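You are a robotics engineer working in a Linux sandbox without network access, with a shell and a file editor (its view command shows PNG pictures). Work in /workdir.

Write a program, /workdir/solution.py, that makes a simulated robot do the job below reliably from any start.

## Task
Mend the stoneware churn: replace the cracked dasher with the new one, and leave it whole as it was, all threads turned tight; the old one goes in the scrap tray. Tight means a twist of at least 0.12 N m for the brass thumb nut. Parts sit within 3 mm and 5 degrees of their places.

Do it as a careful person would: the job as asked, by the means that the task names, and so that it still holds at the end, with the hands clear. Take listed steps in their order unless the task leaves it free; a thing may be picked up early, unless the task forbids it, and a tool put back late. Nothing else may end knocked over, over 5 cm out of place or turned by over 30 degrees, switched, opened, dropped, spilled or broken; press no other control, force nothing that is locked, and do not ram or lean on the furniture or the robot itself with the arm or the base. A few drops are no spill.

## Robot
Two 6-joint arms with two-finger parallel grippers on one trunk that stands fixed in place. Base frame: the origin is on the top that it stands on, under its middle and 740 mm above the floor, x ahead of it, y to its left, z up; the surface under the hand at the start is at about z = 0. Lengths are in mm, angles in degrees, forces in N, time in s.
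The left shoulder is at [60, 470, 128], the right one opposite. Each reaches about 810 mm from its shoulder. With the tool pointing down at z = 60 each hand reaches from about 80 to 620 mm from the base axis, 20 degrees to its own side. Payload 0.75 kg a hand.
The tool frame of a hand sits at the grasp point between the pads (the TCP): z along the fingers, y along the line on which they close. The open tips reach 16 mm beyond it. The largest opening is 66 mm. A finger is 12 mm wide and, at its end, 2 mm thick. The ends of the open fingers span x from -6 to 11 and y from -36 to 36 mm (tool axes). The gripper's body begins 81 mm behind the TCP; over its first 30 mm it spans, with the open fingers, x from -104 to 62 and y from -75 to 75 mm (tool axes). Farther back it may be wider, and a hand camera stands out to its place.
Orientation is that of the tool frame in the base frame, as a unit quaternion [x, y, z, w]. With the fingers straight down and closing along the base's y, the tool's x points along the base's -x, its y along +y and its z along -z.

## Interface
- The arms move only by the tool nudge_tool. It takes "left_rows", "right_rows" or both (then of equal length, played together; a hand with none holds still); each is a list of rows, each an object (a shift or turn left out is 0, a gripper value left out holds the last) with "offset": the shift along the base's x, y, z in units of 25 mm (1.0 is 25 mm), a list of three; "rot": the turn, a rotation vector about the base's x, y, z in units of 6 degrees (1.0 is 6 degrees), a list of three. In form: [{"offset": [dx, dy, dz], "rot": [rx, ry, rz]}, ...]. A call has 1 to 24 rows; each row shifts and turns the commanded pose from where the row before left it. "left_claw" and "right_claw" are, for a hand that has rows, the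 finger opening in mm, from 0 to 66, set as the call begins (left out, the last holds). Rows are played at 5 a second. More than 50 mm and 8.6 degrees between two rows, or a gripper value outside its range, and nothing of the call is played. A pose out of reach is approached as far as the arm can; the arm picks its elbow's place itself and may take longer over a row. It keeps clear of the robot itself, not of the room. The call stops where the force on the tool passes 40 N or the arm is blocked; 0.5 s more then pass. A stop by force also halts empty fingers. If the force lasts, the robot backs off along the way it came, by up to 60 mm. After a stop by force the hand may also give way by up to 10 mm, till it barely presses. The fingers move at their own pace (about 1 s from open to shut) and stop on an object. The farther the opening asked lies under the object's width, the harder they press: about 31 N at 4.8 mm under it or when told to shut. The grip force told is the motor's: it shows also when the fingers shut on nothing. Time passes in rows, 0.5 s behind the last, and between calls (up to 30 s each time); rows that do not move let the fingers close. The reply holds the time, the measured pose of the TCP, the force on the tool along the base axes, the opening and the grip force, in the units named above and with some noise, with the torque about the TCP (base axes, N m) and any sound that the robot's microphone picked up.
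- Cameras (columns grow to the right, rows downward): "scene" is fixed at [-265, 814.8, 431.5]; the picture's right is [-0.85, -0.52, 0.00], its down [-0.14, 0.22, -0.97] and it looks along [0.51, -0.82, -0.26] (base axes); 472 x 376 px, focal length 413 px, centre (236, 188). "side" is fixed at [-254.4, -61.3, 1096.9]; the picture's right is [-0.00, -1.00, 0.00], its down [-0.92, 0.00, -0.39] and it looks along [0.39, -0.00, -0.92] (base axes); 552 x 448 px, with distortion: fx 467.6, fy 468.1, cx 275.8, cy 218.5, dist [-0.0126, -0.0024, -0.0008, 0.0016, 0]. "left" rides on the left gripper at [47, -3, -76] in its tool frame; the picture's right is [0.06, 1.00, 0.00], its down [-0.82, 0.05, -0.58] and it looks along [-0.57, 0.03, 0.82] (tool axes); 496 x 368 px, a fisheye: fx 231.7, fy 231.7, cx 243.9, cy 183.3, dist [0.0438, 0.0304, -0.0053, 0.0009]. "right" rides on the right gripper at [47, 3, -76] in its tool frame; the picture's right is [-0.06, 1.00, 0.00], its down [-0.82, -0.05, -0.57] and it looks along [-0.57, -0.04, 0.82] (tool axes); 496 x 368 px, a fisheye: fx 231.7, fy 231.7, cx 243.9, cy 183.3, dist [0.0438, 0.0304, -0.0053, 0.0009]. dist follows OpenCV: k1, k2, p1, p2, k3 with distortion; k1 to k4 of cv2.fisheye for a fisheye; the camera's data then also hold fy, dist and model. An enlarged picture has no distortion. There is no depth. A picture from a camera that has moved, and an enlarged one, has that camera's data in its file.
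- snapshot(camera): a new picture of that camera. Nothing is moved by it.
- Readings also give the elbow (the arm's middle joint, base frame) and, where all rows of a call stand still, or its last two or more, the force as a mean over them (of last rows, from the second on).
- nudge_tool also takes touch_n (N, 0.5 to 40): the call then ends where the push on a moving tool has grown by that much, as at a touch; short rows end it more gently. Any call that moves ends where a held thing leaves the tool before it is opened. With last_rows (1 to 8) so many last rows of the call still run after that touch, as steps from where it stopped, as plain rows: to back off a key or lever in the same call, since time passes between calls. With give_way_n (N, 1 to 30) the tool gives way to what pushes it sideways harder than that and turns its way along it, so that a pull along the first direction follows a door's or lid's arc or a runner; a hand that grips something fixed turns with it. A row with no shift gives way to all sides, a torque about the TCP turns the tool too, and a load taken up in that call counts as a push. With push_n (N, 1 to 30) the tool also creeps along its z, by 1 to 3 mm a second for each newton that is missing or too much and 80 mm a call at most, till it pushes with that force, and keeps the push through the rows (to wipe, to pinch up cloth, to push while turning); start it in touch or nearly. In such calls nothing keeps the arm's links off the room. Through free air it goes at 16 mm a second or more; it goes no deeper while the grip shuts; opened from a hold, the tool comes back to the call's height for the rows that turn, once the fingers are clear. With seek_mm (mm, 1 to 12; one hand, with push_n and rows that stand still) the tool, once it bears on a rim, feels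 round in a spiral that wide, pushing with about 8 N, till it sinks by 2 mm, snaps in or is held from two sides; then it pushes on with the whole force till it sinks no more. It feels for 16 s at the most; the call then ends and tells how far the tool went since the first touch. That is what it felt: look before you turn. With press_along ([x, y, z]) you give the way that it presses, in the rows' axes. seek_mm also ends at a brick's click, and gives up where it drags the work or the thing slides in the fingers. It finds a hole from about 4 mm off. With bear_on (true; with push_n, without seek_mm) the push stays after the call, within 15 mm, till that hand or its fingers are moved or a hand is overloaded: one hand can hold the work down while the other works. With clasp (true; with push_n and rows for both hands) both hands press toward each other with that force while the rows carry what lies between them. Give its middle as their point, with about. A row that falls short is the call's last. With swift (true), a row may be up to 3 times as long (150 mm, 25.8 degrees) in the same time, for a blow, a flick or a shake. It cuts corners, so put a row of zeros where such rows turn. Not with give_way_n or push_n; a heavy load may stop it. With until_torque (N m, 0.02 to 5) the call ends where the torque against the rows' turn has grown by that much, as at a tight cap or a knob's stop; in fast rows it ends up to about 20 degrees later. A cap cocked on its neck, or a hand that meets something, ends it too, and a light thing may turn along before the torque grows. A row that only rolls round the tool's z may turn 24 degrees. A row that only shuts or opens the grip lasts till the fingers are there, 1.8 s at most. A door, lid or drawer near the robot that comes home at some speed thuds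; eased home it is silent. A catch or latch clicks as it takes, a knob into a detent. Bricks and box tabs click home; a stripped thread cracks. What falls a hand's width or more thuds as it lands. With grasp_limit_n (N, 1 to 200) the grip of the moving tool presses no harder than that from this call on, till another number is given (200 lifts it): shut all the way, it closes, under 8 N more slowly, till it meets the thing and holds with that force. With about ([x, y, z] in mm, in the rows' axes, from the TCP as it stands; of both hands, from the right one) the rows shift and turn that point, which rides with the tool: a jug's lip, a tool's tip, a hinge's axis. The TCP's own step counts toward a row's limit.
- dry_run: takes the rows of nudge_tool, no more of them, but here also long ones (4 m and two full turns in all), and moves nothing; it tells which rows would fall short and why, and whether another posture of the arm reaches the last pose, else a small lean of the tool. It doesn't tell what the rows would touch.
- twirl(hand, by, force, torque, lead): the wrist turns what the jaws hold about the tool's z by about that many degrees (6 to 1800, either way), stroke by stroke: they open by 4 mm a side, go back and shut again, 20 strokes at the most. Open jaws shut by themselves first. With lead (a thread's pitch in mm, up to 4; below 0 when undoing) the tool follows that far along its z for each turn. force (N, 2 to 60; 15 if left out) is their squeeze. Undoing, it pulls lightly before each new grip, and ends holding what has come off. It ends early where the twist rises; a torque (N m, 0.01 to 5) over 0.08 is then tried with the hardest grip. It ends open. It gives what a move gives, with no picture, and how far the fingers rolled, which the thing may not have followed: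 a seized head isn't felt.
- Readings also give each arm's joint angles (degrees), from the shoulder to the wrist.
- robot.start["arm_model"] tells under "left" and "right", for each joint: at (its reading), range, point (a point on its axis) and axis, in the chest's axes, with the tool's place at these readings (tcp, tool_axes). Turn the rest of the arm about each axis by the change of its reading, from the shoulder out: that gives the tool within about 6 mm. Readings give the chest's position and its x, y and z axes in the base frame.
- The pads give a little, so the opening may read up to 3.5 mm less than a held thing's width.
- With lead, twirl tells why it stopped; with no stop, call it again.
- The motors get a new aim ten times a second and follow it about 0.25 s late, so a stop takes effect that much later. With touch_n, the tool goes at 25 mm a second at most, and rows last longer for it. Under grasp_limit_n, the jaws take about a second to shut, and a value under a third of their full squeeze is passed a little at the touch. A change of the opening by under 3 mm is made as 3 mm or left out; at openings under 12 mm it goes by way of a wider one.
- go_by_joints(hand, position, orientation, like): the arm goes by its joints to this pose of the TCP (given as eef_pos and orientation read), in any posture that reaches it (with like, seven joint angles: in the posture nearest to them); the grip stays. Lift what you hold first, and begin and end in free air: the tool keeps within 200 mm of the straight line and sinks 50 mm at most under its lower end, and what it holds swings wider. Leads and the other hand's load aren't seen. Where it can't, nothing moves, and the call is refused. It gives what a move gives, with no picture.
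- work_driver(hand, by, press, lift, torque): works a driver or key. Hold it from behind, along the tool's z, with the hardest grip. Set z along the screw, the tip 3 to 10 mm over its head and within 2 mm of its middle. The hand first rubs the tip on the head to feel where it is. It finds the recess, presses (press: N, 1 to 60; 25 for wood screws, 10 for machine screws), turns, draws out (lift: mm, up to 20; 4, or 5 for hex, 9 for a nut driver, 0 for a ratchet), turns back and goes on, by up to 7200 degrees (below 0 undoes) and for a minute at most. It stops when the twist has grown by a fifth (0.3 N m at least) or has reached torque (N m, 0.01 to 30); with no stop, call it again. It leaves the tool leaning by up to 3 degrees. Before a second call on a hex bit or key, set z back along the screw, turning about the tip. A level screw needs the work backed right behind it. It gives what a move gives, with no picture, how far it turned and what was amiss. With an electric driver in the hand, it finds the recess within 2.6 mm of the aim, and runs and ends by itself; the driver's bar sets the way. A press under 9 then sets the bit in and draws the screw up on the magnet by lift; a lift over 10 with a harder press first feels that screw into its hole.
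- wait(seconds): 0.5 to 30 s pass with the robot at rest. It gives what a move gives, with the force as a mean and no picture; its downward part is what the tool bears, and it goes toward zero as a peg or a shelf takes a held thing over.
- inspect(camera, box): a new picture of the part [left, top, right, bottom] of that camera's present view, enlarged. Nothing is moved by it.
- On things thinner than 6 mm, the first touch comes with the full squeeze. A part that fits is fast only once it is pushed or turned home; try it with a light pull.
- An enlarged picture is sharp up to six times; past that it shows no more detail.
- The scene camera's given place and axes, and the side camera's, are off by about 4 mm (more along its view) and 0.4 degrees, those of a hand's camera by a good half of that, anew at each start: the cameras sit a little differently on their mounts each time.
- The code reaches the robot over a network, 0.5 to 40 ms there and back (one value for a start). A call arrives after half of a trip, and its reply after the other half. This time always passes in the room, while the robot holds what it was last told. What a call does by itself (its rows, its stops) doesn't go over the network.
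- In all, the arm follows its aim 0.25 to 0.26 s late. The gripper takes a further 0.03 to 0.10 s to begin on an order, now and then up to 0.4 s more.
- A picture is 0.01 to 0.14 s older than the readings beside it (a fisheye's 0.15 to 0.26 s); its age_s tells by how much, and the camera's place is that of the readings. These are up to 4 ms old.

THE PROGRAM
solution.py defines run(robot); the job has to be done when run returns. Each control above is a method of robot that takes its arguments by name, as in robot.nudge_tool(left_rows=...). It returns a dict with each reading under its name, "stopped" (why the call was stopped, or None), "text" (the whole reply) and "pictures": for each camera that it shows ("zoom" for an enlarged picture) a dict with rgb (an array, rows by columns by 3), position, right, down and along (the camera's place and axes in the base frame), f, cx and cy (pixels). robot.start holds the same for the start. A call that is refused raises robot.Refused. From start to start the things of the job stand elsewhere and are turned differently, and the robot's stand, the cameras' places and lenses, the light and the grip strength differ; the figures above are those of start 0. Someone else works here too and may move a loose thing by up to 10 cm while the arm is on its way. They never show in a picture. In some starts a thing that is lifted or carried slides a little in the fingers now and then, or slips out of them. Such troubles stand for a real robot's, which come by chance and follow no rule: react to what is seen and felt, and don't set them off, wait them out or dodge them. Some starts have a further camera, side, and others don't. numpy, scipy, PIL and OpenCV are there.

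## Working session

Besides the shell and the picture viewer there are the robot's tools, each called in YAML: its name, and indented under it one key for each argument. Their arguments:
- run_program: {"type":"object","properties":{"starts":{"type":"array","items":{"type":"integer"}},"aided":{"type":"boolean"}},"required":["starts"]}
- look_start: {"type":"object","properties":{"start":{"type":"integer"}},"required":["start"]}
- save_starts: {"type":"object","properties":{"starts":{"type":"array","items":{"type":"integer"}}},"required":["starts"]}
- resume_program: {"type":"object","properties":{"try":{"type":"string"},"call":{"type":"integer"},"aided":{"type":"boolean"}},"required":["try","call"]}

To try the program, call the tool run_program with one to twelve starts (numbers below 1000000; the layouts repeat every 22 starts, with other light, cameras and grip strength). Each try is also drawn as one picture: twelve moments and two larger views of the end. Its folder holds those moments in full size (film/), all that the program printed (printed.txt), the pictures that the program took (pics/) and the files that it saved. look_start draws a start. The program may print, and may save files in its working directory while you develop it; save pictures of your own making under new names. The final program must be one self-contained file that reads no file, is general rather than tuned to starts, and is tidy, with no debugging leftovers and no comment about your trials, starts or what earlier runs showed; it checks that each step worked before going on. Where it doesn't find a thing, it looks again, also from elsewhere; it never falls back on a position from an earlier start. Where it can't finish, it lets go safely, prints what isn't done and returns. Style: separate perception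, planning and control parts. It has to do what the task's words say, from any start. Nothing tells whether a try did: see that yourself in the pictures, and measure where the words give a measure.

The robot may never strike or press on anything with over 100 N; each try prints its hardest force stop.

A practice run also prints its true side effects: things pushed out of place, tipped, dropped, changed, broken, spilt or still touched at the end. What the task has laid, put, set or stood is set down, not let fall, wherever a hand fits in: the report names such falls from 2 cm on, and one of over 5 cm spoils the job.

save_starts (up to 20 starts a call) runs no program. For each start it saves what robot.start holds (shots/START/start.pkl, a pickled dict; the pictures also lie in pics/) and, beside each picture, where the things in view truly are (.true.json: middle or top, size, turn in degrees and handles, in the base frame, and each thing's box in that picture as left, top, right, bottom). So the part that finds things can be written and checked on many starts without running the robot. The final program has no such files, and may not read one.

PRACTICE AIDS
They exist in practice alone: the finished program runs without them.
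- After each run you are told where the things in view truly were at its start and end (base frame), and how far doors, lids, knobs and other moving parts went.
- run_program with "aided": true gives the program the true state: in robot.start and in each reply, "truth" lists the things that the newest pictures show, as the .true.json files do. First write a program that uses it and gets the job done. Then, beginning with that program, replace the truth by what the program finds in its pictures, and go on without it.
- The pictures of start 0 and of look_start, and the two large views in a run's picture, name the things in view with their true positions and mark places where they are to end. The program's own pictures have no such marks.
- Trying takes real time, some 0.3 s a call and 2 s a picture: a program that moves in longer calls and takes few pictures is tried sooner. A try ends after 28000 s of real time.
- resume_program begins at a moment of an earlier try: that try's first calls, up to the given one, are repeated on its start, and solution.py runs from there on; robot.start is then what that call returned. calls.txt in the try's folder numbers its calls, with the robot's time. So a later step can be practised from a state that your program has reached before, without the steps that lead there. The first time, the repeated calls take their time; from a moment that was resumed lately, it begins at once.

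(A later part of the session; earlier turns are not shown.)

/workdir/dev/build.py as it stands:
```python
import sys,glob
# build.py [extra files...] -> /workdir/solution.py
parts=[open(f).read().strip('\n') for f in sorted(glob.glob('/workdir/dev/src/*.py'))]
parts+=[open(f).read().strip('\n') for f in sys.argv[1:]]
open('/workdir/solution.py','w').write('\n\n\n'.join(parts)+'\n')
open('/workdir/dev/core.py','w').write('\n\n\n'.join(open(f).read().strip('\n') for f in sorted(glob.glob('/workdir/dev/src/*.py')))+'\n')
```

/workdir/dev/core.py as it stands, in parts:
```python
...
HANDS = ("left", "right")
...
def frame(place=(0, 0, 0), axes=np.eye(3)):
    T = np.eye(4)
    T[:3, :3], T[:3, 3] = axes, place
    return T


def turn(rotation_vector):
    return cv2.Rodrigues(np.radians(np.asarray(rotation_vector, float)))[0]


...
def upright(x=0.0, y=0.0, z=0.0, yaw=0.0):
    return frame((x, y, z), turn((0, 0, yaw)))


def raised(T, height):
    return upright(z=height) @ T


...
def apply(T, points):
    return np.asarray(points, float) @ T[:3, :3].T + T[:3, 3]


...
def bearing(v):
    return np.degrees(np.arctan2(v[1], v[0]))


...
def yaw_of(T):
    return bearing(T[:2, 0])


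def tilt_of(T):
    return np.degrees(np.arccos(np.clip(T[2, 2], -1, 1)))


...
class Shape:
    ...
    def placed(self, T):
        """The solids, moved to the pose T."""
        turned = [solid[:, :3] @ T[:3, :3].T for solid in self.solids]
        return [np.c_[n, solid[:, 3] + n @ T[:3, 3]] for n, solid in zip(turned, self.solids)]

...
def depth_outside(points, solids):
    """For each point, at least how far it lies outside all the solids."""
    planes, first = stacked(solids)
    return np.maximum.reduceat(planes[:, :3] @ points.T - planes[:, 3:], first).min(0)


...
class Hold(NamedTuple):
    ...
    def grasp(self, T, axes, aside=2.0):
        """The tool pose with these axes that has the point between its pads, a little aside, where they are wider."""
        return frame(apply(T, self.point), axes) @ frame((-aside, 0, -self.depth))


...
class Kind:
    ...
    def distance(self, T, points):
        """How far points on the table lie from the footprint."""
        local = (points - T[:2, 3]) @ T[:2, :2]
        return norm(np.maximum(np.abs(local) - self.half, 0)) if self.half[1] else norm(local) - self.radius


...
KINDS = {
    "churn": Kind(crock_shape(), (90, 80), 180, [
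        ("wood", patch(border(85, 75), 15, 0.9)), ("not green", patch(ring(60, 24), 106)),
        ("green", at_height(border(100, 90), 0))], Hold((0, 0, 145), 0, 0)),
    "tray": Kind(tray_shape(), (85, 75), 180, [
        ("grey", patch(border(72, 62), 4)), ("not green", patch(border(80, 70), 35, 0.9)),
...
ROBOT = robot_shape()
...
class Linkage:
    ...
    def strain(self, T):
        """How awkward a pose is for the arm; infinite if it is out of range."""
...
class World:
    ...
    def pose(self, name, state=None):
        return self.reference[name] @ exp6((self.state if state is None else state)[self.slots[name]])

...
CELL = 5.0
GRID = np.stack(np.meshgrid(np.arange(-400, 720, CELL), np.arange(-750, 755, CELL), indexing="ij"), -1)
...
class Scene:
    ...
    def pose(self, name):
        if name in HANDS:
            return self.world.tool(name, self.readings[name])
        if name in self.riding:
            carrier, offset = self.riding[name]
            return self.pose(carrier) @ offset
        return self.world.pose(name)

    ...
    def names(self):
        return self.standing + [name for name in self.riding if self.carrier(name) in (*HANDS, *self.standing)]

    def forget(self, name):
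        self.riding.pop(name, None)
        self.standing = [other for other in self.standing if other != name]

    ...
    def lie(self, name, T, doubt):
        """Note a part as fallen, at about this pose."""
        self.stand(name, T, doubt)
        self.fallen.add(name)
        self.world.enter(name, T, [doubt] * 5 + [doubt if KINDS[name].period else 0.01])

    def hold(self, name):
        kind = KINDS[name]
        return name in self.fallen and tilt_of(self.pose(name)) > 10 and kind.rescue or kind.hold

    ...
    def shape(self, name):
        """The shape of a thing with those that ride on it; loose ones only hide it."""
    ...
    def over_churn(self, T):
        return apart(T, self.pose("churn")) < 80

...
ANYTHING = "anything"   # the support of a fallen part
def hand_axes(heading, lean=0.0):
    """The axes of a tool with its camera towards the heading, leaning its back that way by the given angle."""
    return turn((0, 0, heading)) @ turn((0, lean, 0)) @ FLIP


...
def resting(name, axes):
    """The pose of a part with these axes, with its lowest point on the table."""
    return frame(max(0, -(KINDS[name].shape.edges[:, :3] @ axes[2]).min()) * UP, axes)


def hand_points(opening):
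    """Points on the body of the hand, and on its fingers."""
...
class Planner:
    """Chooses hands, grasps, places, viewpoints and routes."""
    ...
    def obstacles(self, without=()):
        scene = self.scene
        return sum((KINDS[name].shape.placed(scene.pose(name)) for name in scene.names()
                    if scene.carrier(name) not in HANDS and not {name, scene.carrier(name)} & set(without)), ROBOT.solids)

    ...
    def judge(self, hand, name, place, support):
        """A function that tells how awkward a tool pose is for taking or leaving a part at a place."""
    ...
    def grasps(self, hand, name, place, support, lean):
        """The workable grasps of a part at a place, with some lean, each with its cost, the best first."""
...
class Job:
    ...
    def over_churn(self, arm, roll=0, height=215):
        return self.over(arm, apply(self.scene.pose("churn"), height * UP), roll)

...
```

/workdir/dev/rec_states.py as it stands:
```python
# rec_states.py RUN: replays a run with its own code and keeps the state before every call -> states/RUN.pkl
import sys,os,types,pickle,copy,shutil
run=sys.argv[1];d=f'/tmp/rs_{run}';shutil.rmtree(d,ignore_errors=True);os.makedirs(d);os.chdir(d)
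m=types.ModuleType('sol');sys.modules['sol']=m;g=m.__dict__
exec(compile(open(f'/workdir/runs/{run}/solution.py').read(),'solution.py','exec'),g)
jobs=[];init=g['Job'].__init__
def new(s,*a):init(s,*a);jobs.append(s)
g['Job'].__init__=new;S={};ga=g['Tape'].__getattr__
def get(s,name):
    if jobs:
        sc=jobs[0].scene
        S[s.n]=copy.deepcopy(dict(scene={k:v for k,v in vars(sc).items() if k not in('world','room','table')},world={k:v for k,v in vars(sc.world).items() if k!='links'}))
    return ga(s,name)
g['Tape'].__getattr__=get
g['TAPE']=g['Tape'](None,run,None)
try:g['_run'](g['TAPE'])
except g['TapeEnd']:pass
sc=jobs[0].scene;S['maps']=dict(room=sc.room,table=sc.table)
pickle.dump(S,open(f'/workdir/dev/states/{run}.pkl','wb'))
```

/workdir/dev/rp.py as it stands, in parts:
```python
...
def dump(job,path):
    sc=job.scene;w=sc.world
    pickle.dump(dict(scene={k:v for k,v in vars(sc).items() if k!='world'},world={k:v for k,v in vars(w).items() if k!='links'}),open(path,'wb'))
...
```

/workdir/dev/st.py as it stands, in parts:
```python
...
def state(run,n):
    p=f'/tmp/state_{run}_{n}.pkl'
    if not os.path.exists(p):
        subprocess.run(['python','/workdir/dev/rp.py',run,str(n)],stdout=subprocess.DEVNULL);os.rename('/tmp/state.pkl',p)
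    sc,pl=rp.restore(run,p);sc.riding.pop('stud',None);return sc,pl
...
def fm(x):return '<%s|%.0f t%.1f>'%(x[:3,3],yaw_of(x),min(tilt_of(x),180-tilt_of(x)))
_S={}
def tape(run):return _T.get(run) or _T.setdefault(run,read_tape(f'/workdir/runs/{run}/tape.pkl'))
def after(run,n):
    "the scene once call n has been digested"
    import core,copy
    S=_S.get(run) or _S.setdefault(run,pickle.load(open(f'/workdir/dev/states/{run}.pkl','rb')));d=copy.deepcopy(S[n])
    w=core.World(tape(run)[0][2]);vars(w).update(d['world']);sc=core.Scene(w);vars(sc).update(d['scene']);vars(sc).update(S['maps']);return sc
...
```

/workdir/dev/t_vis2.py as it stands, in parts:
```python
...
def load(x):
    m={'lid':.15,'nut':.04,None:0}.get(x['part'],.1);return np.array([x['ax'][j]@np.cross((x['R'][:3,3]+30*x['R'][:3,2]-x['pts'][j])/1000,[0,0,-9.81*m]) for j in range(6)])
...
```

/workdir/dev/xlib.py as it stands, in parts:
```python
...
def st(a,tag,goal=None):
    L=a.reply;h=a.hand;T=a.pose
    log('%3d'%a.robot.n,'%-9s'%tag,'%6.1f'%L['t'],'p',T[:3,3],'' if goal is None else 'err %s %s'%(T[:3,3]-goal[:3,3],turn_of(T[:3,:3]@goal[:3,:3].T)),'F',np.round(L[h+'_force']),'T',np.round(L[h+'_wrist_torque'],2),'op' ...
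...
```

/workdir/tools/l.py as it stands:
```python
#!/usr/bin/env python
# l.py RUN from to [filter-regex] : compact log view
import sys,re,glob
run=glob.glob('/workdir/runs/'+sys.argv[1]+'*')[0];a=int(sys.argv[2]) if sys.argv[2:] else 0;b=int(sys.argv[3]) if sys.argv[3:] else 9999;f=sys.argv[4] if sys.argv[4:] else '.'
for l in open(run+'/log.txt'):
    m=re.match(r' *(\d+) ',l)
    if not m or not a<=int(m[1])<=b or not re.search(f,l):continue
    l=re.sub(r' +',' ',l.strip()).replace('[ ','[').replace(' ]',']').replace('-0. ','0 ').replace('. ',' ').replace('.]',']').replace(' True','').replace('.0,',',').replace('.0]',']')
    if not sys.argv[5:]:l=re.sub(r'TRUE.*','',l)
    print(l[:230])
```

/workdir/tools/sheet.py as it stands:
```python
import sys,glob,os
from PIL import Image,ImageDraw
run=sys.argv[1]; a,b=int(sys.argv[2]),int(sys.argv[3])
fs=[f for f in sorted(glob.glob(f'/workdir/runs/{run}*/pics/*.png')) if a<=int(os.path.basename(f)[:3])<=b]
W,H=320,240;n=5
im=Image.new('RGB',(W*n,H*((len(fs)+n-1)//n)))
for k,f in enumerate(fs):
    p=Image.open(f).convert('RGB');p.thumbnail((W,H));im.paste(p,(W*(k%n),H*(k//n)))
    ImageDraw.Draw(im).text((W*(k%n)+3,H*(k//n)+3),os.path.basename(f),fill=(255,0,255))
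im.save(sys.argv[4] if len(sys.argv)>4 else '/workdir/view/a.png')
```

View /workdir/runs/080_start102/film.png

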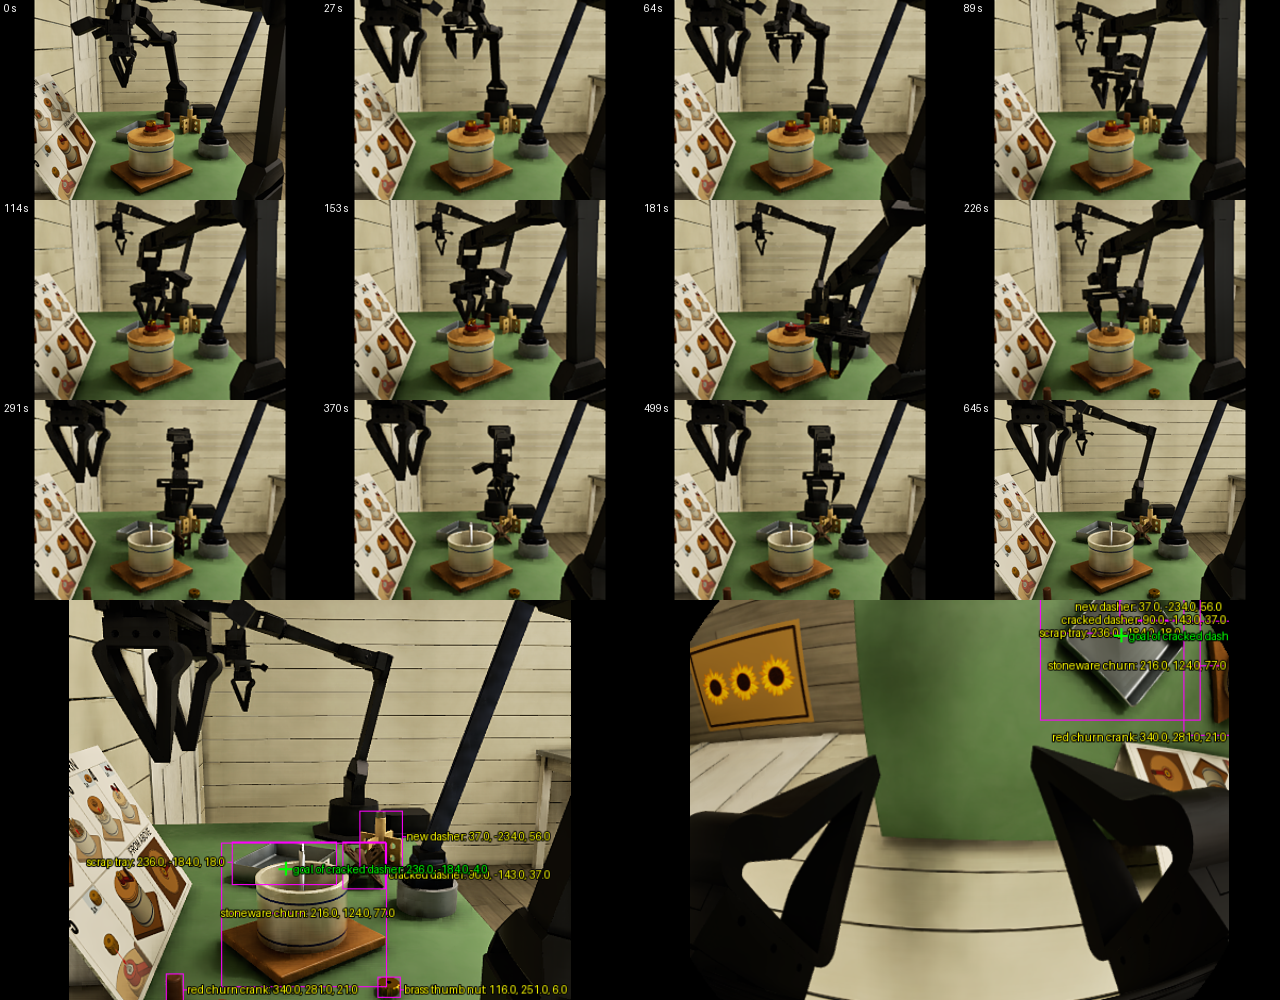

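```bash
cd /workdir; python tools/l.py 080_start102 160 225 | grep -v ' s[0-9-]' | head -90; ls runs/080_start102/pics | grep png | tail -75 | head -16 | tr '\n' ' '; cd dev; export OMP_NUM_THREADS=1 OPENBLAS_NUM_THREADS=1; cat st.py; (timeout 570 python rec_states.py 080_start102 > /tmp/rs102.log 2>&1 &)
```

```text
167  l pause <[221 123.1 255.6]|116 t0.7> F [-5 11 -8] Tz 0.00 op 19.5
168 # measure old dasher m 0.94 s 0.71 <[221.6 123.8 170.3]|-131 t0.5> d [-0.2 1.4 0.6 0.5 0.3 15] off <[-0.5 0.4 85.3]|-113 t0.8>
168 > set_down left old dasher <[120 -30 0]|0 t0.0> None
169  l travel <[118.2 -29.3 132.1]|82 t1.1> F [-1 0 3] Tz 0.00 op 19.5
170 # measure old dasher m 0.92 s 0.71 <[118.5 -28.2 46.7]|-165 t0.3> d [0 0 0 0 0 -0] off <[-0.5 0.3 85.4]|-113 t0.8>
174 > let_go left old dasher
175  l relax <[120.3 -31.1 86.4]|83 t0.9> F [0 7 -4] Tz -0.05 op 19.5
176  l let_go <[120.1 -30.8 143.8]|83 t1.3> F [0 2 -6] Tz -0.01 op 41.6
177 # observe old dasher m 0.72 s 0.97 <[121 -31 0]|-165 t0.0> d [0.3 0.2 0 0 0 0.1]
179  l travel <[329.3 447.1 327.6]|175 t0.5> F [2 -1 -6] Tz -0.03 op 65.3
179 > take_hold right old dasher <[121.3 -29 86]|-98 t0.0>
180  r travel <[121.2 -31.1 151.8]|-98 t0.6> F [-2 -12 -3] Tz 0.02 op 41.9
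181 # observe old dasher m 0.87 s 1.00 <[121.7 -31.1 0]|-166 t0.0> d [-0.7 0.3 0 0 0 -1.1]
184  r pause <[121.7 -29.2 101.2]|-98 t0.4> F [1 4 4] Tz 0.01 op 41.9
185 # observe old dasher m 0.76 s 0.93 <[121.8 -31.2 0]|-166 t0.0> d [-0.1 0.1 0 0 0 -0.1]
188  r grip <[121.7 -28.7 86.5]|-98 t0.3> F [1 7 2] Tz 0.01 op 19.8
188 > lift right old dasher
194  r pause <[122.4 -28.9 138.3]|-98 t0.6> F [-1 -1 -7] Tz -0.01 op 19.8
195 # measure old dasher m 0.93 s 0.67 <[122.5 -31.6 52.2]|-166 t0.3> d [0.3 -0.2 0.3 -0.1 0 -0] off <[2.1 0.3 86.1]|68 t0.3>
195 > set_down right old dasher <[240.2 -186.5 4]|-121 t0.0> tray
195 > regard right tray <[240.4 -184 220.1]|-98 t0.3>
195 > face right tray <[240.4 -184 220.1]|-98 t0.3> None
196  r travel <[223.2 -148 202.5]|-64 t0.6> F [1 0 0] Tz 0.01 op 0.0 stopped in row 7 (right hand): the held thing left the tool; the commanded pose is now the measured one
196 ! face Trouble('the hand was stopped on its way')
196 ! regard Trouble('the hand was stopped on its way')
196 ! set_down Trouble('the hand was stopped on its way')
196 ! bring Trouble('the hand was stopped on its way')
196 > recover old dasher
196 > withdraw right
198  r relax <[223.2 -148 202.4]|-64 t0.6> F [0 0 1] Tz 0.01 op 15.8
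201 > locate old dasher
201 > hunt old dasher <[224.6 -150.6 116.4]|-132 t0.4>
201 > look_at <[224.6 -150.6 116.4]|-132 t0.4>
202  r travel <[283 -229.1 308.1]|-133 t0.2> F [0 -1 -8] Tz 0.04 op 65.3
204  r travel <[126.2 -148.8 310.4]|-102 t0.4> F [-1 -2 -9] Tz -0.05 op 65.3
205 < look_at (sight,sight)
205 > make_out old dasher <[85 -110 -24.7]|0 t0.0>
205 > over right [85 -110 169.1] 80
205 < over <[85 -110 169.1]|-14 t0.0>
205 > face right old dasher <[85 -110 169.1]|-14 t0.0> 66
206  r travel <[83.7 -109.9 169.1]|-14 t0.2> F [0 2 5] Tz -0.02 op 65.3
207 # observe churn m 1.00 s 0.33 <[220.8 123.6 0]|-147 t0.0> d [0 0 0 0 0 0]
207 > over right [85 -110 169.1] -80
207 < over <[85 -110 169.1]|-174 t0.0>
207 > face right old dasher <[85 -110 169.1]|-174 t0.0> 66
209  r travel <[84.7 -110.1 165.9]|-174 t0.1> F [0 2 3] Tz 0.00 op 65.3
210 # observe churn m 1.00 s 0.18 <[220.9 123.7 0]|-147 t0.0> d [-0.1 0 0 0 0 0.1]
210 > over right [85 -110 169.1] 0
210 < over <[85 -110 169.1]|-94 t0.0>
210 > face right old dasher <[85 -110 169.1]|-94 t0.0> 66
211  r travel <[84.6 -111.6 165.9]|-94 t0.5> F [0 -4 -1] Tz -0.06 op 65.3
212 # observe churn m 0.98 s 0.63 <[220.8 123.7 0]|-147 t0.0> d [0.1 -0.1 0 0 0 0]
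212 # observe old dasher m 0.88 s 1.00 <[96.2 -88 36.2]|-5 t89.4> d [0.3 -0.1 0 0.2 -0.4 0.2]
212 # observe old dasher m 0.89 s 1.00 <[96.2 -88.2 36.5]|-5 t89.5> d [-0.1 0.2 0.2 0 0.1 -0.2]
212 # observe old dasher m 0.65 s 0.89 <[96.2 -88.1 36.5]|-4 t89.5> d [0 0 -0.1 0 0.1 0.1]
212 # find_fallen old dasher m 0.83 s 0.88 <[96.2 -88.1 36.5]|-4 t89.5> d [11.2 21.9 61.1 86 32.2 -38.4]
212 < make_out
212 > bring old dasher tray
212 ! bring Trouble('no hand can stand the old dasher up')
212 > recover old dasher
212 > withdraw right
213  r relax <[84.6 -110.7 166.3]|-94 t0.6> F [0 3 2] Tz -0.02 op 65.3
217 > locate old dasher
217 > hunt old dasher <[96.2 -88.1 36.5]|-4 t89.5>
217 > look_at <[96.2 -88.1 36.5]|-4 t89.5>
218  r travel <[180.3 -138.1 307.3]|-110 t0.6> F [-5 -10 -10] Tz -0.04 op 65.3
220  r travel <[2 -121.3 307.1]|-81 t0.5> F [2 -10 -10] Tz 0.03 op 65.3
221 < look_at (sight,sight)
221 > make_out old dasher <[90 -120 -24.7]|0 t0.0>
221 > over right [90 -120 169.1] 80
221 < over <[90 -120 169.1]|-15 t0.0>
221 > face right old dasher <[90 -120 169.1]|-15 t0.0> 66
222  r travel <[91.9 -120.1 169.7]|-15 t0.5> F [0 2 6] Tz -0.04 op 65.3
223 # observe churn m 1.00 s 0.36 <[220.8 123.7 0]|-147 t0.0> d [0 0 0 0 0 -0]
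223 > over right [90 -120 169.1] -80
223 < over <[90 -120 169.1]|-175 t0.0>
223 > face right old dasher <[90 -120 169.1]|-175 t0.0> 66
225  r travel <[90.3 -119.8 164.5]|-175 t0.6> F [1 5 5] Tz 0.03 op 65.3
021_right.png 024_right.png 026_right.png 030_left.png 034_right.png 037_right.png 040_right.png 044_left.png 047_left.png 050_left.png 052_left.png 053_zoom.png 063_left.png 069_left.png 074_left.png 079_left.png # state(run, n): the scene after call n of a run (replayed with its own code, cached), loaded into the present core; sight(run, n)
import os,subprocess,pickle,rp
from data import *
from ba2 import draw
from tape_lib import _unpack
def state(run,n):
    p=f'/tmp/state_{run}_{n}.pkl'
    if not os.path.exists(p):
        subprocess.run(['python','/workdir/dev/rp.py',run,str(n)],stdout=subprocess.DEVNULL);os.rename('/tmp/state.pkl',p)
    sc,pl=rp.restore(run,p);sc.riding.pop('stud',None);return sc,pl
_T={}
def sight(run,n,sc=None):
    t=_T.get(run) or _T.setdefault(run,read_tape(f'/workdir/runs/{run}/tape.pkl'));h=t[n][1]['camera']
    r=next(t[k][2] for k in range(n,-1,-1) if h+'_eef_pos' in t[k][2])
    s=Sight(h,frame(r[h+'_eef_pos'],Rotation.from_quat(r[h+'_orientation']).as_matrix()),r[h+'_opening'],View(list(_unpack(t[n][2])['pictures'].values())[0]))
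    if sc:sc.readings[h]=s.reading
    return s
def fm(x):return '<%s|%.0f t%.1f>'%(x[:3,3],yaw_of(x),min(tilt_of(x),180-tilt_of(x)))
_S={}
def tape(run):return _T.get(run) or _T.setdefault(run,read_tape(f'/workdir/runs/{run}/tape.pkl'))
def after(run,n):
    "the scene once call n has been digested"
    import core,copy
    S=_S.get(run) or _S.setdefault(run,pickle.load(open(f'/workdir/dev/states/{run}.pkl','rb')));d=copy.deepcopy(S[n])
    w=core.World(tape(run)[0][2]);vars(w).update(d['world']);sc=core.Scene(w);vars(sc).update(d['scene']);vars(sc).update(S['maps']);return sc
def truth(run,n):
    out={}
    for k in range(n+1):
        for t in tape(run)[k][2].get('truth') or []:out[t['name']]=t
    return out
```

```bash
cd /workdir/dev; export OMP_NUM_THREADS=1 OPENBLAS_NUM_THREADS=1; python build.py; cat rp.py; ls ../runs/080_start102/pics | grep png | sed -n '48,62p' | tr '\n' ' '; sleep 100; cat /tmp/rs102.log; ls states | grep 080; python ../tools/sheet.py 080_start102 200 232
```

```text
# load(run, upto) -> replays the run's own code offline and returns its globals and the job
import sys,os,shutil,types,gc,pickle
def load(run,upto=None,src=None,draw=False):
    shutil.rmtree('/tmp/rp',ignore_errors=True);os.makedirs('/tmp/rp');os.chdir('/tmp/rp')
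    if draw:os.environ['DRAW']='1'
    m=types.ModuleType('sol');sys.modules['sol']=m;g=m.__dict__
    exec(compile(open(src or f'/workdir/runs/{run}/solution.py').read(),'solution.py','exec'),g)
    jobs=[];init=g['Job'].__init__
    def new(s,*a):jobs.append(s);init(s,*a)
    g['Job'].__init__=new
    g['TAPE']=g['Tape'](None,run,upto)
    try:g['_run'](g['TAPE'])
    except g['TapeEnd']:pass
    return m,jobs[0]
def dump(job,path):
    sc=job.scene;w=sc.world
    pickle.dump(dict(scene={k:v for k,v in vars(sc).items() if k!='world'},world={k:v for k,v in vars(w).items() if k!='links'}),open(path,'wb'))
def restore(run,path):
    import core;from t_fric import tape
    d=pickle.load(open(path,'rb'));w=core.World(tape(run)[0][2]);vars(w).update(d['world']);sc=core.Scene(w);vars(sc).update(d['scene']);return sc,core.Planner(sc)
if __name__=='__main__':
    m,job=load(sys.argv[1],int(sys.argv[2]) if sys.argv[2:] else None);dump(job,'/tmp/state.pkl')
216_right.png 226_zoom.png 235_right.png 237_right.png 239_right.png 243_right.png 245_right.png 253_right.png 255_right.png 257_right.png 261_right.png 263_right.png 270_right.png 272_right.png 274_right.png 
```

View /workdir/view/a.png

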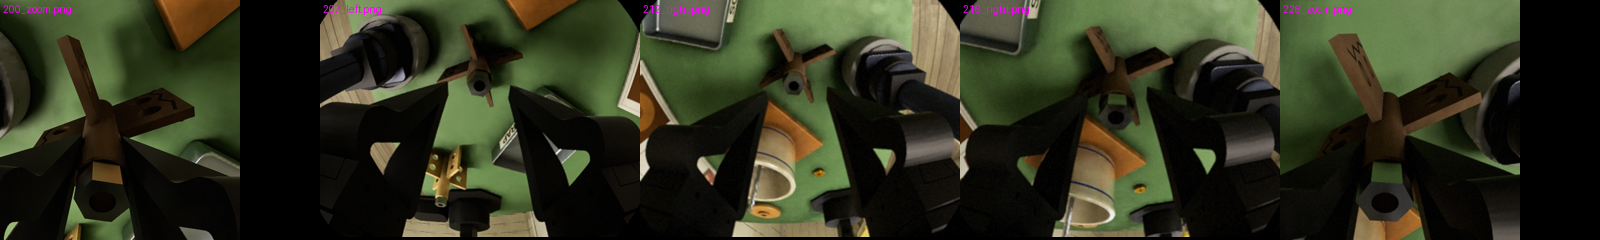

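```bash
cd /workdir/dev; export OMP_NUM_THREADS=1 OPENBLAS_NUM_THREADS=1; python ../tools/sheet.py 080_start102 233 246; cat > t_w1.py <<'E'
from st import *
np.set_printoptions(precision=1,suppress=True,linewidth=200)
sc,pl=state('080_start102',213);name='old dasher'
for n in sc.names():print(n,fm(sc.pose(n)))
place=sc.pose(name);kind=KINDS[name];hold=sc.hold(name);print(apply(place,hold.point))
body,blades=hand_points(kind.opening);towards=bearing(place[:3,2])
for hand in ['right']:
  for pitch in range(-60,61,10):
    for flip in (0,1):
        T=hold.grasp(place,hand_axes(towards+180*flip,pitch*(1-2*flip)));link=pl.links[hand]
        b,t=apply(T,body),apply(T,blades)
        R={n:(depth_outside(b,KINDS[n].shape.placed(sc.pose(n))).min().round(),depth_outside(t,KINDS[n].shape.placed(sc.pose(n))).min().round()) for n in ('new dasher','tray','old dasher','churn')}
        print(hand,pitch,flip,'strain %.1f %.1f'%(link.strain(T),link.strain(raised(T,50))),{k:tuple(map(int,v)) for k,v in R.items()},'robot',depth_outside(b,ROBOT.solids).min().round(),depth_outside(t,ROBOT.solids).min().round(),'z',b[:,2].min().round())
E
python t_w1.py
```

```text
churn <[220.74 123.73   0.04]|-147 t0.0>
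leaflet <[510.  85.   0.]|90 t0.0>
tray <[ 240.18 -186.47    0.  ]|-121 t0.0>
new dasher <[  38.42 -234.82    0.01]|137 t0.0>
nut <[119.81 249.56   0.  ]|0 t0.0>
crank <[321.23 289.8   -0.03]|-20 t0.0>
lid <[360.64 491.3   -0.08]|-71 t0.0>
old dasher <[ 96.21 -88.12  36.48]|-4 t89.5>
[  90.24 -173.91   37.18]
right -60 0 strain 0.0 0.0 {'new dasher': (21, 10), 'tray': (31, 25), 'old dasher': (0, 2), 'churn': (26, 64)} robot -3.0 75.0 z -16.0
right -60 1 strain inf inf {'new dasher': (16, 8), 'tray': (28, 24), 'old dasher': (-2, 3), 'churn': (29, 60)} robot 4.0 76.0 z 11.0
right -50 0 strain 0.0 0.0 {'new dasher': (18, 10), 'tray': (30, 25), 'old dasher': (-2, 3), 'churn': (35, 59)} robot 7.0 75.0 z 6.0
right -50 1 strain inf inf {'new dasher': (23, 9), 'tray': (32, 24), 'old dasher': (1, 3), 'churn': (32, 56)} robot 12.0 78.0 z 28.0
right -40 0 strain 0.0 0.0 {'new dasher': (22, 11), 'tray': (36, 24), 'old dasher': (7, 3), 'churn': (34, 57)} robot 15.0 77.0 z 29.0
right -40 1 strain inf inf {'new dasher': (19, 9), 'tray': (36, 23), 'old dasher': (4, 3), 'churn': (39, 59)} robot 18.0 80.0 z 44.0
right -30 0 strain 0.0 0.0 {'new dasher': (21, 12), 'tray': (41, 25), 'old dasher': (8, 2), 'churn': (36, 60)} robot 16.0 81.0 z 52.0
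right -30 1 strain inf inf {'new dasher': (20, 10), 'tray': (50, 24), 'old dasher': (6, 4), 'churn': (52, 60)} robot 27.0 84.0 z 60.0
right -20 0 strain 0.0 0.0 {'new dasher': (22, 12), 'tray': (56, 24), 'old dasher': (17, 3), 'churn': (51, 61)} robot 19.0 86.0 z 74.0
right -20 1 strain inf inf {'new dasher': (22, 11), 'tray': (55, 23), 'old dasher': (11, 5), 'churn': (48, 62)} robot 48.0 89.0 z 76.0
right -10 0 strain 0.0 0.0 {'new dasher': (14, 14), 'tray': (65, 23), 'old dasher': (10, 3), 'churn': (42, 62)} robot 26.0 92.0 z 96.0
right -10 1 strain inf inf {'new dasher': (13, 13), 'tray': (68, 21), 'old dasher': (16, 3), 'churn': (50, 63)} robot 55.0 95.0 z 90.0
right 0 0 strain 0.0 0.0 {'new dasher': (4, 17), 'tray': (68, 21), 'old dasher': (20, 3), 'churn': (51, 60)} robot 37.0 98.0 z 103.0
right 0 1 strain inf inf {'new dasher': (4, 15), 'tray': (73, 20), 'old dasher': (15, 3), 'churn': (57, 60)} robot 67.0 102.0 z 103.0
right 10 0 strain 0.0 0.0 {'new dasher': (3, 13), 'tray': (55, 18), 'old dasher': (11, 4), 'churn': (72, 57)} robot 52.0 106.0 z 90.0
right 10 1 strain inf inf {'new dasher': (-2, 14), 'tray': (64, 18), 'old dasher': (13, 3), 'churn': (72, 57)} robot 74.0 110.0 z 96.0
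right 20 0 strain 0.0 0.0 {'new dasher': (-1, 11), 'tray': (49, 17), 'old dasher': (16, 4), 'churn': (87, 59)} robot 70.0 114.0 z 76.0
right 20 1 strain inf inf {'new dasher': (0, 10), 'tray': (51, 15), 'old dasher': (18, 4), 'churn': (84, 60)} robot 66.0 118.0 z 74.0
right 30 0 strain inf 0.1 {'new dasher': (-2, 5), 'tray': (43, 15), 'old dasher': (18, 4), 'churn': (81, 59)} robot 78.0 122.0 z 60.0
right 30 1 strain inf inf {'new dasher': (-7, 2), 'tray': (41, 13), 'old dasher': (13, 3), 'churn': (82, 60)} robot 61.0 125.0 z 52.0
right 40 0 strain inf inf {'new dasher': (-7, 2), 'tray': (36, 10), 'old dasher': (17, 4), 'churn': (77, 61)} robot 47.0 121.0 z 44.0
right 40 1 strain inf inf {'new dasher': (-3, -1), 'tray': (31, 8), 'old dasher': (13, 3), 'churn': (79, 61)} robot 45.0 124.0 z 29.0
right 50 0 strain inf inf {'new dasher': (-5, 0), 'tray': (23, 8), 'old dasher': (20, 3), 'churn': (77, 63)} robot 18.0 120.0 z 28.0
right 50 1 strain inf inf {'new dasher': (-8, -2), 'tray': (27, 5), 'old dasher': (18, 5), 'churn': (80, 64)} robot 16.0 123.0 z 6.0
right 60 0 strain inf inf {'new dasher': (-8, -2), 'tray': (25, 2), 'old dasher': (34, 4), 'churn': (79, 64)} robot 0.0 120.0 z 11.0
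right 60 1 strain inf inf {'new dasher': (-6, -2), 'tray': (22, 1), 'old dasher': (33, 4), 'churn': (73, 64)} robot -2.0 122.0 z -16.0
```

View /workdir/view/a.png

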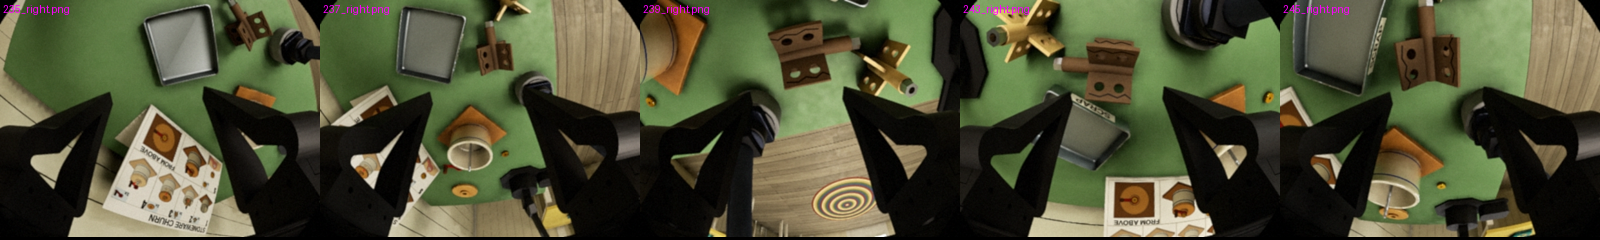

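```bash
cd /workdir/dev; pkill -f rec_states; wc -l t_fall.py t_fall2.py t_plan.py t_flip*.py lay.py; cat t_fall2.py; cat t_flip2.py; ls scenes | head -30
```

```text
  26 t_fall.py
  16 t_fall2.py
  23 t_plan.py
  14 t_flip.py
  18 t_flip2.py
  25 lay.py
 122 total
from t_fall import *
import core,builtins
L=[]
def mx(*a,**k):
    if isinstance(a[0],list) and a[0] and isinstance(a[0][0],tuple) and len(a[0][0])==2 and 'default' in k:L[:]=sorted(a[0],key=lambda o:-o[0])
    return builtins.max(*a,**k)
core.max=mx
for r,name,n in CASES:
    if sys.argv[1:] and str(r) not in sys.argv[1:]:continue
    sc,far,close,t=case(r,name,n);kind=KINDS[name];c=np.array(t['centre']);tr=[apply(p,kind.middle) for p in sc.traces(far,name,3)]
    m=min(tr+[c+(25,25,-5)*np.array(1.3)],key=lambda p:norm(p-c));close=[s for s in close if s.view.fisheye]
    for s in close:sc.observe(s,'churn')
    t0=time.time();sc.lie(name,frame(m-kind.middle),30);ok=sc.find_fallen(close,name);T=sc.pose(name) if ok else L[0][1]
    ax=lambda T:T[:3,2]
    others=[o for o in L if abs(ax(o[1])@ax(L[0][1]))<.96 or norm(apply(o[1],kind.middle)-apply(L[0][1],kind.middle))>8]
    print(r,name,t['tilt'],'start',m-c,ok,'fallen' if name in sc.fallen else 'stands','%.2f vs %.2f (%d)'%(L[0][0],others[0][0] if others else 0,len(L)-len(others)),apply(T,MID[name])-c,'tilt %.0f to %.0f'%(tilt_of(T),bearing(T[:3,2])),'%.0fs'%(time.time()-t0))
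from st import *
import time,core
np.set_printoptions(precision=0,suppress=True,linewidth=200)
rng=np.random.default_rng(1)
def lying(name,x,y,yaw):
    axes={'crank':turn((90,0,0))@turn((0,0,-8)),'nut':turn((90,0,0))}.get(name,turn((108,0,0))@turn((0,0,45)))
    return upright(x,y,0,yaw)@core.resting(name,axes)
for name,n,xy,yaws in(('crank',110,(21,135),(26,200)),('crank',110,(300,280),(0,90,180,270)),('new dasher',187,(150,-250),(0,90,180,270)),('old dasher',167,(120,-150),(0,120,240))):
  for yaw in yaws:
    sc=after('027_start47',n);pl=core.Planner(sc);sc.lie(name,lying(name,*xy,yaw),3);print(name,xy,yaw,end=': ')
    try:
      for leg in range(3):
        t0=time.time();hand,g,(place,sup)=pl.next_leg(name,None);off=inv(g)@sc.pose(name);T=pl.placings(hand,name,off,place,sup)[0][1]
        print('|',hand,polar(pl.links[hand],g)[[1,3,4]],'->',polar(pl.links[hand],T)[[1,3,4]],'slant %.0f'%tilt_of(T@off),'%.0fs'%(time.time()-t0),end=' ')
        if not sup:break
        sc.lie(name,T@off,3)
    except core.Trouble as e:print(e,end='')
    print()
0.pkl
1.pkl
10.pkl
11.pkl
12.pkl
15.pkl
16.pkl
17.pkl
18.pkl
19.pkl
2.pkl
20.pkl
21.pkl
3.pkl
4.pkl
5.pkl
6.pkl
7.pkl
8.pkl
9.pkl
```

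```bash
cd /workdir/dev; export OMP_NUM_THREADS=1 OPENBLAS_NUM_THREADS=1; cat > mc_gen.py <<'E'
# random falls near where parts are carried -> /tmp/falls.pkl
from st import *
import core,glob
rng=np.random.default_rng(1);out=[]
def lying(name,x,y,yaw):
    k=rng.random()
    axes={'crank':turn((90*rng.choice((-1,1)),0,0))@turn((0,0,0)) if k<.6 else np.eye(3),'nut':np.eye(3),'lid':np.eye(3)}.get(name,turn((90 if k<.5 else 108,0,0))@turn((0,0,45)) if k<.85 else np.eye(3))
    T=upright(0,0,0,yaw)@core.resting(name,axes);return frame((*(np.array([x,y])-apply(T,KINDS[name].middle)[:2]),0))@T
for f in sorted(glob.glob('states/070*')):
    run=f[7:-4];after(run,5);S=_S[run] if '_S' in globals() else None
    import st;S=st._S[run]
    held=[(n,p) for n in S if n!='maps' for p,(c,o) in S[n]['scene']['riding'].items() if c in HANDS]
    # moments that begin a travel with a load
    moves=[(n,p) for n,p in held if tape(run)[n+1][0]=='nudge_tool' and len(tape(run)[n+1][1].get('left_rows') or tape(run)[n+1][1].get('right_rows'))>5 and n+1 in S and S[n+1]['scene']['riding'].get(p,(0,))[0] in HANDS]
    k=0
    while k<40:
        n,p=moves[rng.integers(len(moves))];sc=after(run,n);a=sc.pose(p)[:2,3];b=after(run,n+1).pose(p)[:2,3]
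        xy=a+(b-a)*rng.random()+rng.normal(size=2)*50;T=lying(p,*xy,rng.uniform(0,360));sc.forget(p);pl=core.Planner(sc)
        P=apply(T,KINDS[p].shape.edges[:,:3])
        if depth_outside(P,pl.obstacles()).min()<.5 or sc.over_churn(frame((*xy,0))) or KINDS['tray'].distance(sc.pose('tray'),xy[None])[0]==0:continue
        i,j=((xy-GRID[0,0])/CELL).round().astype(int)
        if not sc.table[i,j]:continue
        out.append((run,n,p,T));k+=1
pickle.dump(out,open('/tmp/falls.pkl','wb'));print(len(out))
E
python mc_gen.py; cat > mc1.py <<'E'
from st import *
import core,collections,time
R=collections.defaultdict(list);bad=[];t0=time.time()
for i,(run,n,p,T) in enumerate(pickle.load(open('/tmp/falls.pkl','rb'))):
    sc=after(run,n);sc.lie(p,T,3);pl=core.Planner(sc)
    ok=any(pl.grasps(h,p,T,core.ANYTHING,lean) for lean in pl.LEANS for h in HANDS)
    R[p[-6:],tilt_of(T)>10].append(ok)
    if not ok:
        P=apply(T,KINDS[p].shape.edges[:,:3]);near={o:depth_outside(P,KINDS[o].shape.placed(sc.pose(o))).min() for o in sc.standing if o!=p};near['robot']=depth_outside(P,ROBOT.solids).min()
        bad.append((i,p,round(tilt_of(T)),apply(T,sc.hold(p).point).round().tolist(),{k:int(v) for k,v in near.items() if v<60}))
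for b in bad:print(*b)
for k,v in sorted(R.items()):print(k,len(v),'%.2f'%np.mean(v))
print(len(bad),'%.0fs'%(time.time()-t0))
E
python mc1.py
```

```text
480
12 nut 0 [241.0, 248.0, 7.0] {'churn': 1}
17 crank 90 [213.0, 518.0, 17.0] {'robot': 40}
18 new dasher 108 [176.0, 122.0, 26.0] {'churn': 7, 'old dasher': 41}
37 new dasher 90 [99.0, -38.0, 37.0] {'old dasher': 27, 'robot': 33}
48 crank 0 [417.0, 437.0, 7.0] {'leaflet': 13}
50 crank 0 [161.0, 305.0, 7.0] {'churn': 4, 'new dasher': 56, 'nut': 36, 'robot': 26}
51 nut 0 [267.0, 263.0, 7.0] {'leaflet': 10}
52 crank 0 [288.0, 403.0, 7.0] {'leaflet': 12}
70 crank 90 [207.0, 296.0, 17.0] {'churn': 51, 'leaflet': 19, 'nut': 6}
78 crank 90 [398.0, 422.0, 17.0] {'leaflet': 18}
86 crank 0 [197.0, -418.0, 7.0] {'robot': 25}
98 crank 90 [168.0, -517.0, 17.0] {'robot': 2}
109 crank 90 [101.0, -340.0, 17.0] {'churn': 39, 'robot': 4}
125 new dasher 90 [88.0, 32.0, 37.0] {'churn': 14, 'tray': 32, 'old dasher': 27, 'robot': 27}
164 crank 90 [207.0, -482.0, 17.0] {'robot': 28}
171 old dasher 90 [265.0, -109.0, 37.0] {'churn': 4, 'new dasher': 23}
175 crank 90 [185.0, -471.0, 17.0] {'robot': 5}
220 new dasher 108 [76.0, -81.0, 26.0] {'churn': 55, 'old dasher': 34, 'robot': 22}
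234 crank 90 [219.0, 451.0, 17.0] {'robot': 8}
242 nut 0 [59.0, 87.0, 7.0] {'churn': 16, 'robot': 44}
244 crank 0 [368.0, 340.0, 7.0] {'leaflet': 13}
254 crank 90 [242.0, 146.0, 17.0] {'churn': 3}
270 crank 90 [318.0, 323.0, 17.0] {'leaflet': 43}
282 nut 0 [413.0, -149.0, 7.0] {'leaflet': 17}
301 crank 90 [62.0, -82.0, 17.0] {'churn': 3, 'robot': 36}
303 crank 90 [23.0, -172.0, 17.0] {'new dasher': 18}
323 new dasher 108 [39.0, -123.0, 26.0] {'churn': 55, 'old dasher': 24, 'robot': 54}
372 crank 90 [58.0, -124.0, 17.0] {'churn': 47}
406 crank 90 [150.0, 237.0, 17.0] {'churn': 34}
425 old dasher 108 [86.0, -9.0, 26.0] {'churn': 3, 'new dasher': 27, 'robot': 12}
431 crank 90 [69.0, 313.0, 17.0] {'robot': 37}
432 nut 0 [348.0, 194.0, 7.0] {'churn': 38, 'leaflet': 44}
('crank', np.False_) 53 0.91
('crank', np.True_) 70 0.79
('dasher', np.False_) 38 1.00
('dasher', np.True_) 83 0.92
('lid', np.False_) 64 1.00
('nut', np.False_) 172 0.97
32 13s
```

```bash
cd /workdir/dev; export OMP_NUM_THREADS=1 OPENBLAS_NUM_THREADS=1; cat > mc2.py <<'E'
from st import *
import core,collections,time
from core import hand_axes,ANYTHING
R=collections.defaultdict(list)
for i,(run,n,p,T) in enumerate(pickle.load(open('/tmp/falls.pkl','rb'))):
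    sc=after(run,n);sc.lie(p,T,3);pl=core.Planner(sc)
    if any(pl.grasps(h,p,T,ANYTHING,lean) for lean in pl.LEANS for h in HANDS):continue
    found=[]
    for hn,hold in (('own',sc.hold(p)),('other',KINDS[p].rescue if sc.hold(p) is KINDS[p].hold else KINDS[p].hold)):
      if hold is None or hn=='other' and p!='crank':continue
      for h in HANDS:
        cost=pl.judge(h,p,T,ANYTHING)
        if tilt_of(T)>10:
            tw=bearing(T[:3,2])
            O=[((pitch,side),turn(side*T[:3,2])@hand_axes(tw+180*f,pitch*(1-2*f))) for pitch in (-45,-30,-20,-10,0,20,40,60) for side in (0,-15,15,-30,30,-45,45) for f in (0,1)]
        else:
            O=[((pitch,tu),hand_axes(yaw_of(T)+tu,pitch)) for pitch in (0,-20,20,-40,40,-60,60) for tu in range(0,360,15)]
        found+=[(hn,k) for k,A in O if cost(hold.grasp(T,A))<np.inf]
    print(i,p,round(tilt_of(T)),len(found),*[(hn,sorted({k for a,k in found if a==hn},key=lambda k:abs(k[0])+abs(k[1])*(tilt_of(T)>10))[:7]) for hn in ('own','other')])
E
python mc2.py | tr -d "'" | sed 's/, /,/g'
```

```text
12 nut 0 0 (own,[]) (other,[])
17 crank 90 53 (own,[(-10,0),(0,-15),(-20,0),(-10,-15),(-30,0),(0,-30),(-20,15)]) (other,[(0,0),(-10,0),(0,-15),(0,15),(20,0),(-20,0),(-10,-15)])
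18 new dasher 108 20 (own,[(-10,0),(0,-15),(-20,0),(0,-30),(-10,-30),(-20,-30),(20,-30)]) (other,[])
37 new dasher 90 28 (own,[(-10,0),(0,-15),(-20,0),(-10,-15),(-30,0),(0,-30),(-20,-15)]) (other,[])
48 crank 0 46 (own,[(-40,240),(-40,255),(-40,300),(40,45),(40,90),(40,105),(-40,270)]) (other,[(-20,210),(-20,225),(-20,240),(-20,255),(-20,270),(-20,285),(-20,165)])
50 crank 0 6 (own,[(20,270),(-20,90),(20,255)]) (other,[(-20,45),(40,225),(40,210)])
51 nut 0 3 (own,[(-20,240),(-20,165),(40,75)]) (other,[])
52 crank 0 17 (own,[(-40,270),(-40,255),(40,90),(-40,240)]) (other,[(-40,240),(-40,255),(40,90),(-40,225),(-40,270),(40,105),(-40,285)])
70 crank 90 3 (own,[(0,15),(-20,15)]) (other,[(20,15)])
78 crank 90 18 (own,[]) (other,[(0,0),(0,-15),(20,0),(-10,-15),(0,-30),(20,-15),(-20,-15)])
86 crank 0 104 (own,[(-20,210),(-20,225),(-20,255),(-20,270),(-20,285),(20,345),(-20,150)]) (other,[(0,60),(0,270),(0,300),(0,135),(0,165),(0,0),(0,240)])
98 crank 90 34 (own,[]) (other,[(0,0),(-10,0),(0,15),(20,0),(-20,0),(-10,15),(0,30)])
109 crank 90 3 (own,[(20,15)]) (other,[(0,-15),(0,-30)])
125 new dasher 90 0 (own,[]) (other,[])
164 crank 90 42 (own,[(-10,0),(-20,0),(-10,-15),(-10,15),(0,30),(-30,0),(-20,15)]) (other,[(0,0),(-10,0),(0,-15),(0,15),(-20,0),(-10,-15),(-10,15)])
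171 old dasher 90 19 (own,[(-10,0),(0,-15),(-20,0),(-10,-15),(-30,0),(-20,-15),(-20,15)]) (other,[])
175 crank 90 32 (own,[]) (other,[(0,0),(-10,0),(0,-15),(-20,0),(-10,-15),(-10,15),(-30,0)])
220 new dasher 108 10 (own,[(0,15),(0,30),(20,15),(20,30),(40,15)]) (other,[])
234 crank 90 27 (own,[(-10,0),(0,15),(-20,0),(-10,15),(0,30),(-30,0),(20,15)]) (other,[(-30,30),(-45,30)])
242 nut 0 1 (own,[(40,255)]) (other,[])
244 crank 0 89 (own,[(-20,165),(-20,75),(-20,90),(-20,150),(-20,105),(-40,75),(40,0)]) (other,[(0,30),(0,210),(0,45),(0,225),(0,60),(0,240),(0,75)])
254 crank 90 15 (own,[(0,-30),(20,-30)]) (other,[(0,0),(0,-15),(20,0),(-10,-15),(-20,-15),(-20,15),(-10,-30)])
270 crank 90 34 (own,[(-10,0),(0,-15),(0,15),(-20,0),(-10,-15),(-10,15),(0,30)]) (other,[(0,0),(-10,0),(0,-15),(-20,0),(-10,-15),(-10,15),(0,30)])
282 nut 0 1 (own,[(-40,0)]) (other,[])
301 crank 90 9 (own,[(20,-15),(40,-15)]) (other,[(20,0),(20,15),(40,0),(40,15)])
303 crank 90 27 (own,[(-10,0),(-20,0),(-10,15),(0,30),(-10,30)]) (other,[(-10,0),(0,-15),(0,15),(-10,-15),(-10,15),(-30,0),(0,-30)])
323 new dasher 108 11 (own,[(0,30),(0,-30),(-10,30),(-10,-30),(-20,30),(-20,-30)]) (other,[])
372 crank 90 26 (own,[(-10,0),(0,15),(-20,0),(-10,15),(20,30)]) (other,[(0,0),(-10,0),(0,-15),(0,15),(20,0),(-10,-15),(20,-15)])
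406 crank 90 21 (own,[(-10,-15),(-10,15),(-20,-15)]) (other,[(0,15),(-10,15),(0,30),(0,-30),(-20,15),(20,15),(-10,30)])
425 old dasher 108 6 (own,[(0,-30),(-10,-30),(-20,-30)]) (other,[])
431 crank 90 41 (own,[(-10,0),(0,-15),(-20,0),(-10,-15),(0,-30),(-20,15),(20,-30)]) (other,[(0,0),(-10,0),(0,-15),(0,15),(20,0),(-20,0),(-10,-15)])
432 nut 0 3 (own,[(-20,225),(-40,225),(40,45)]) (other,[])
```

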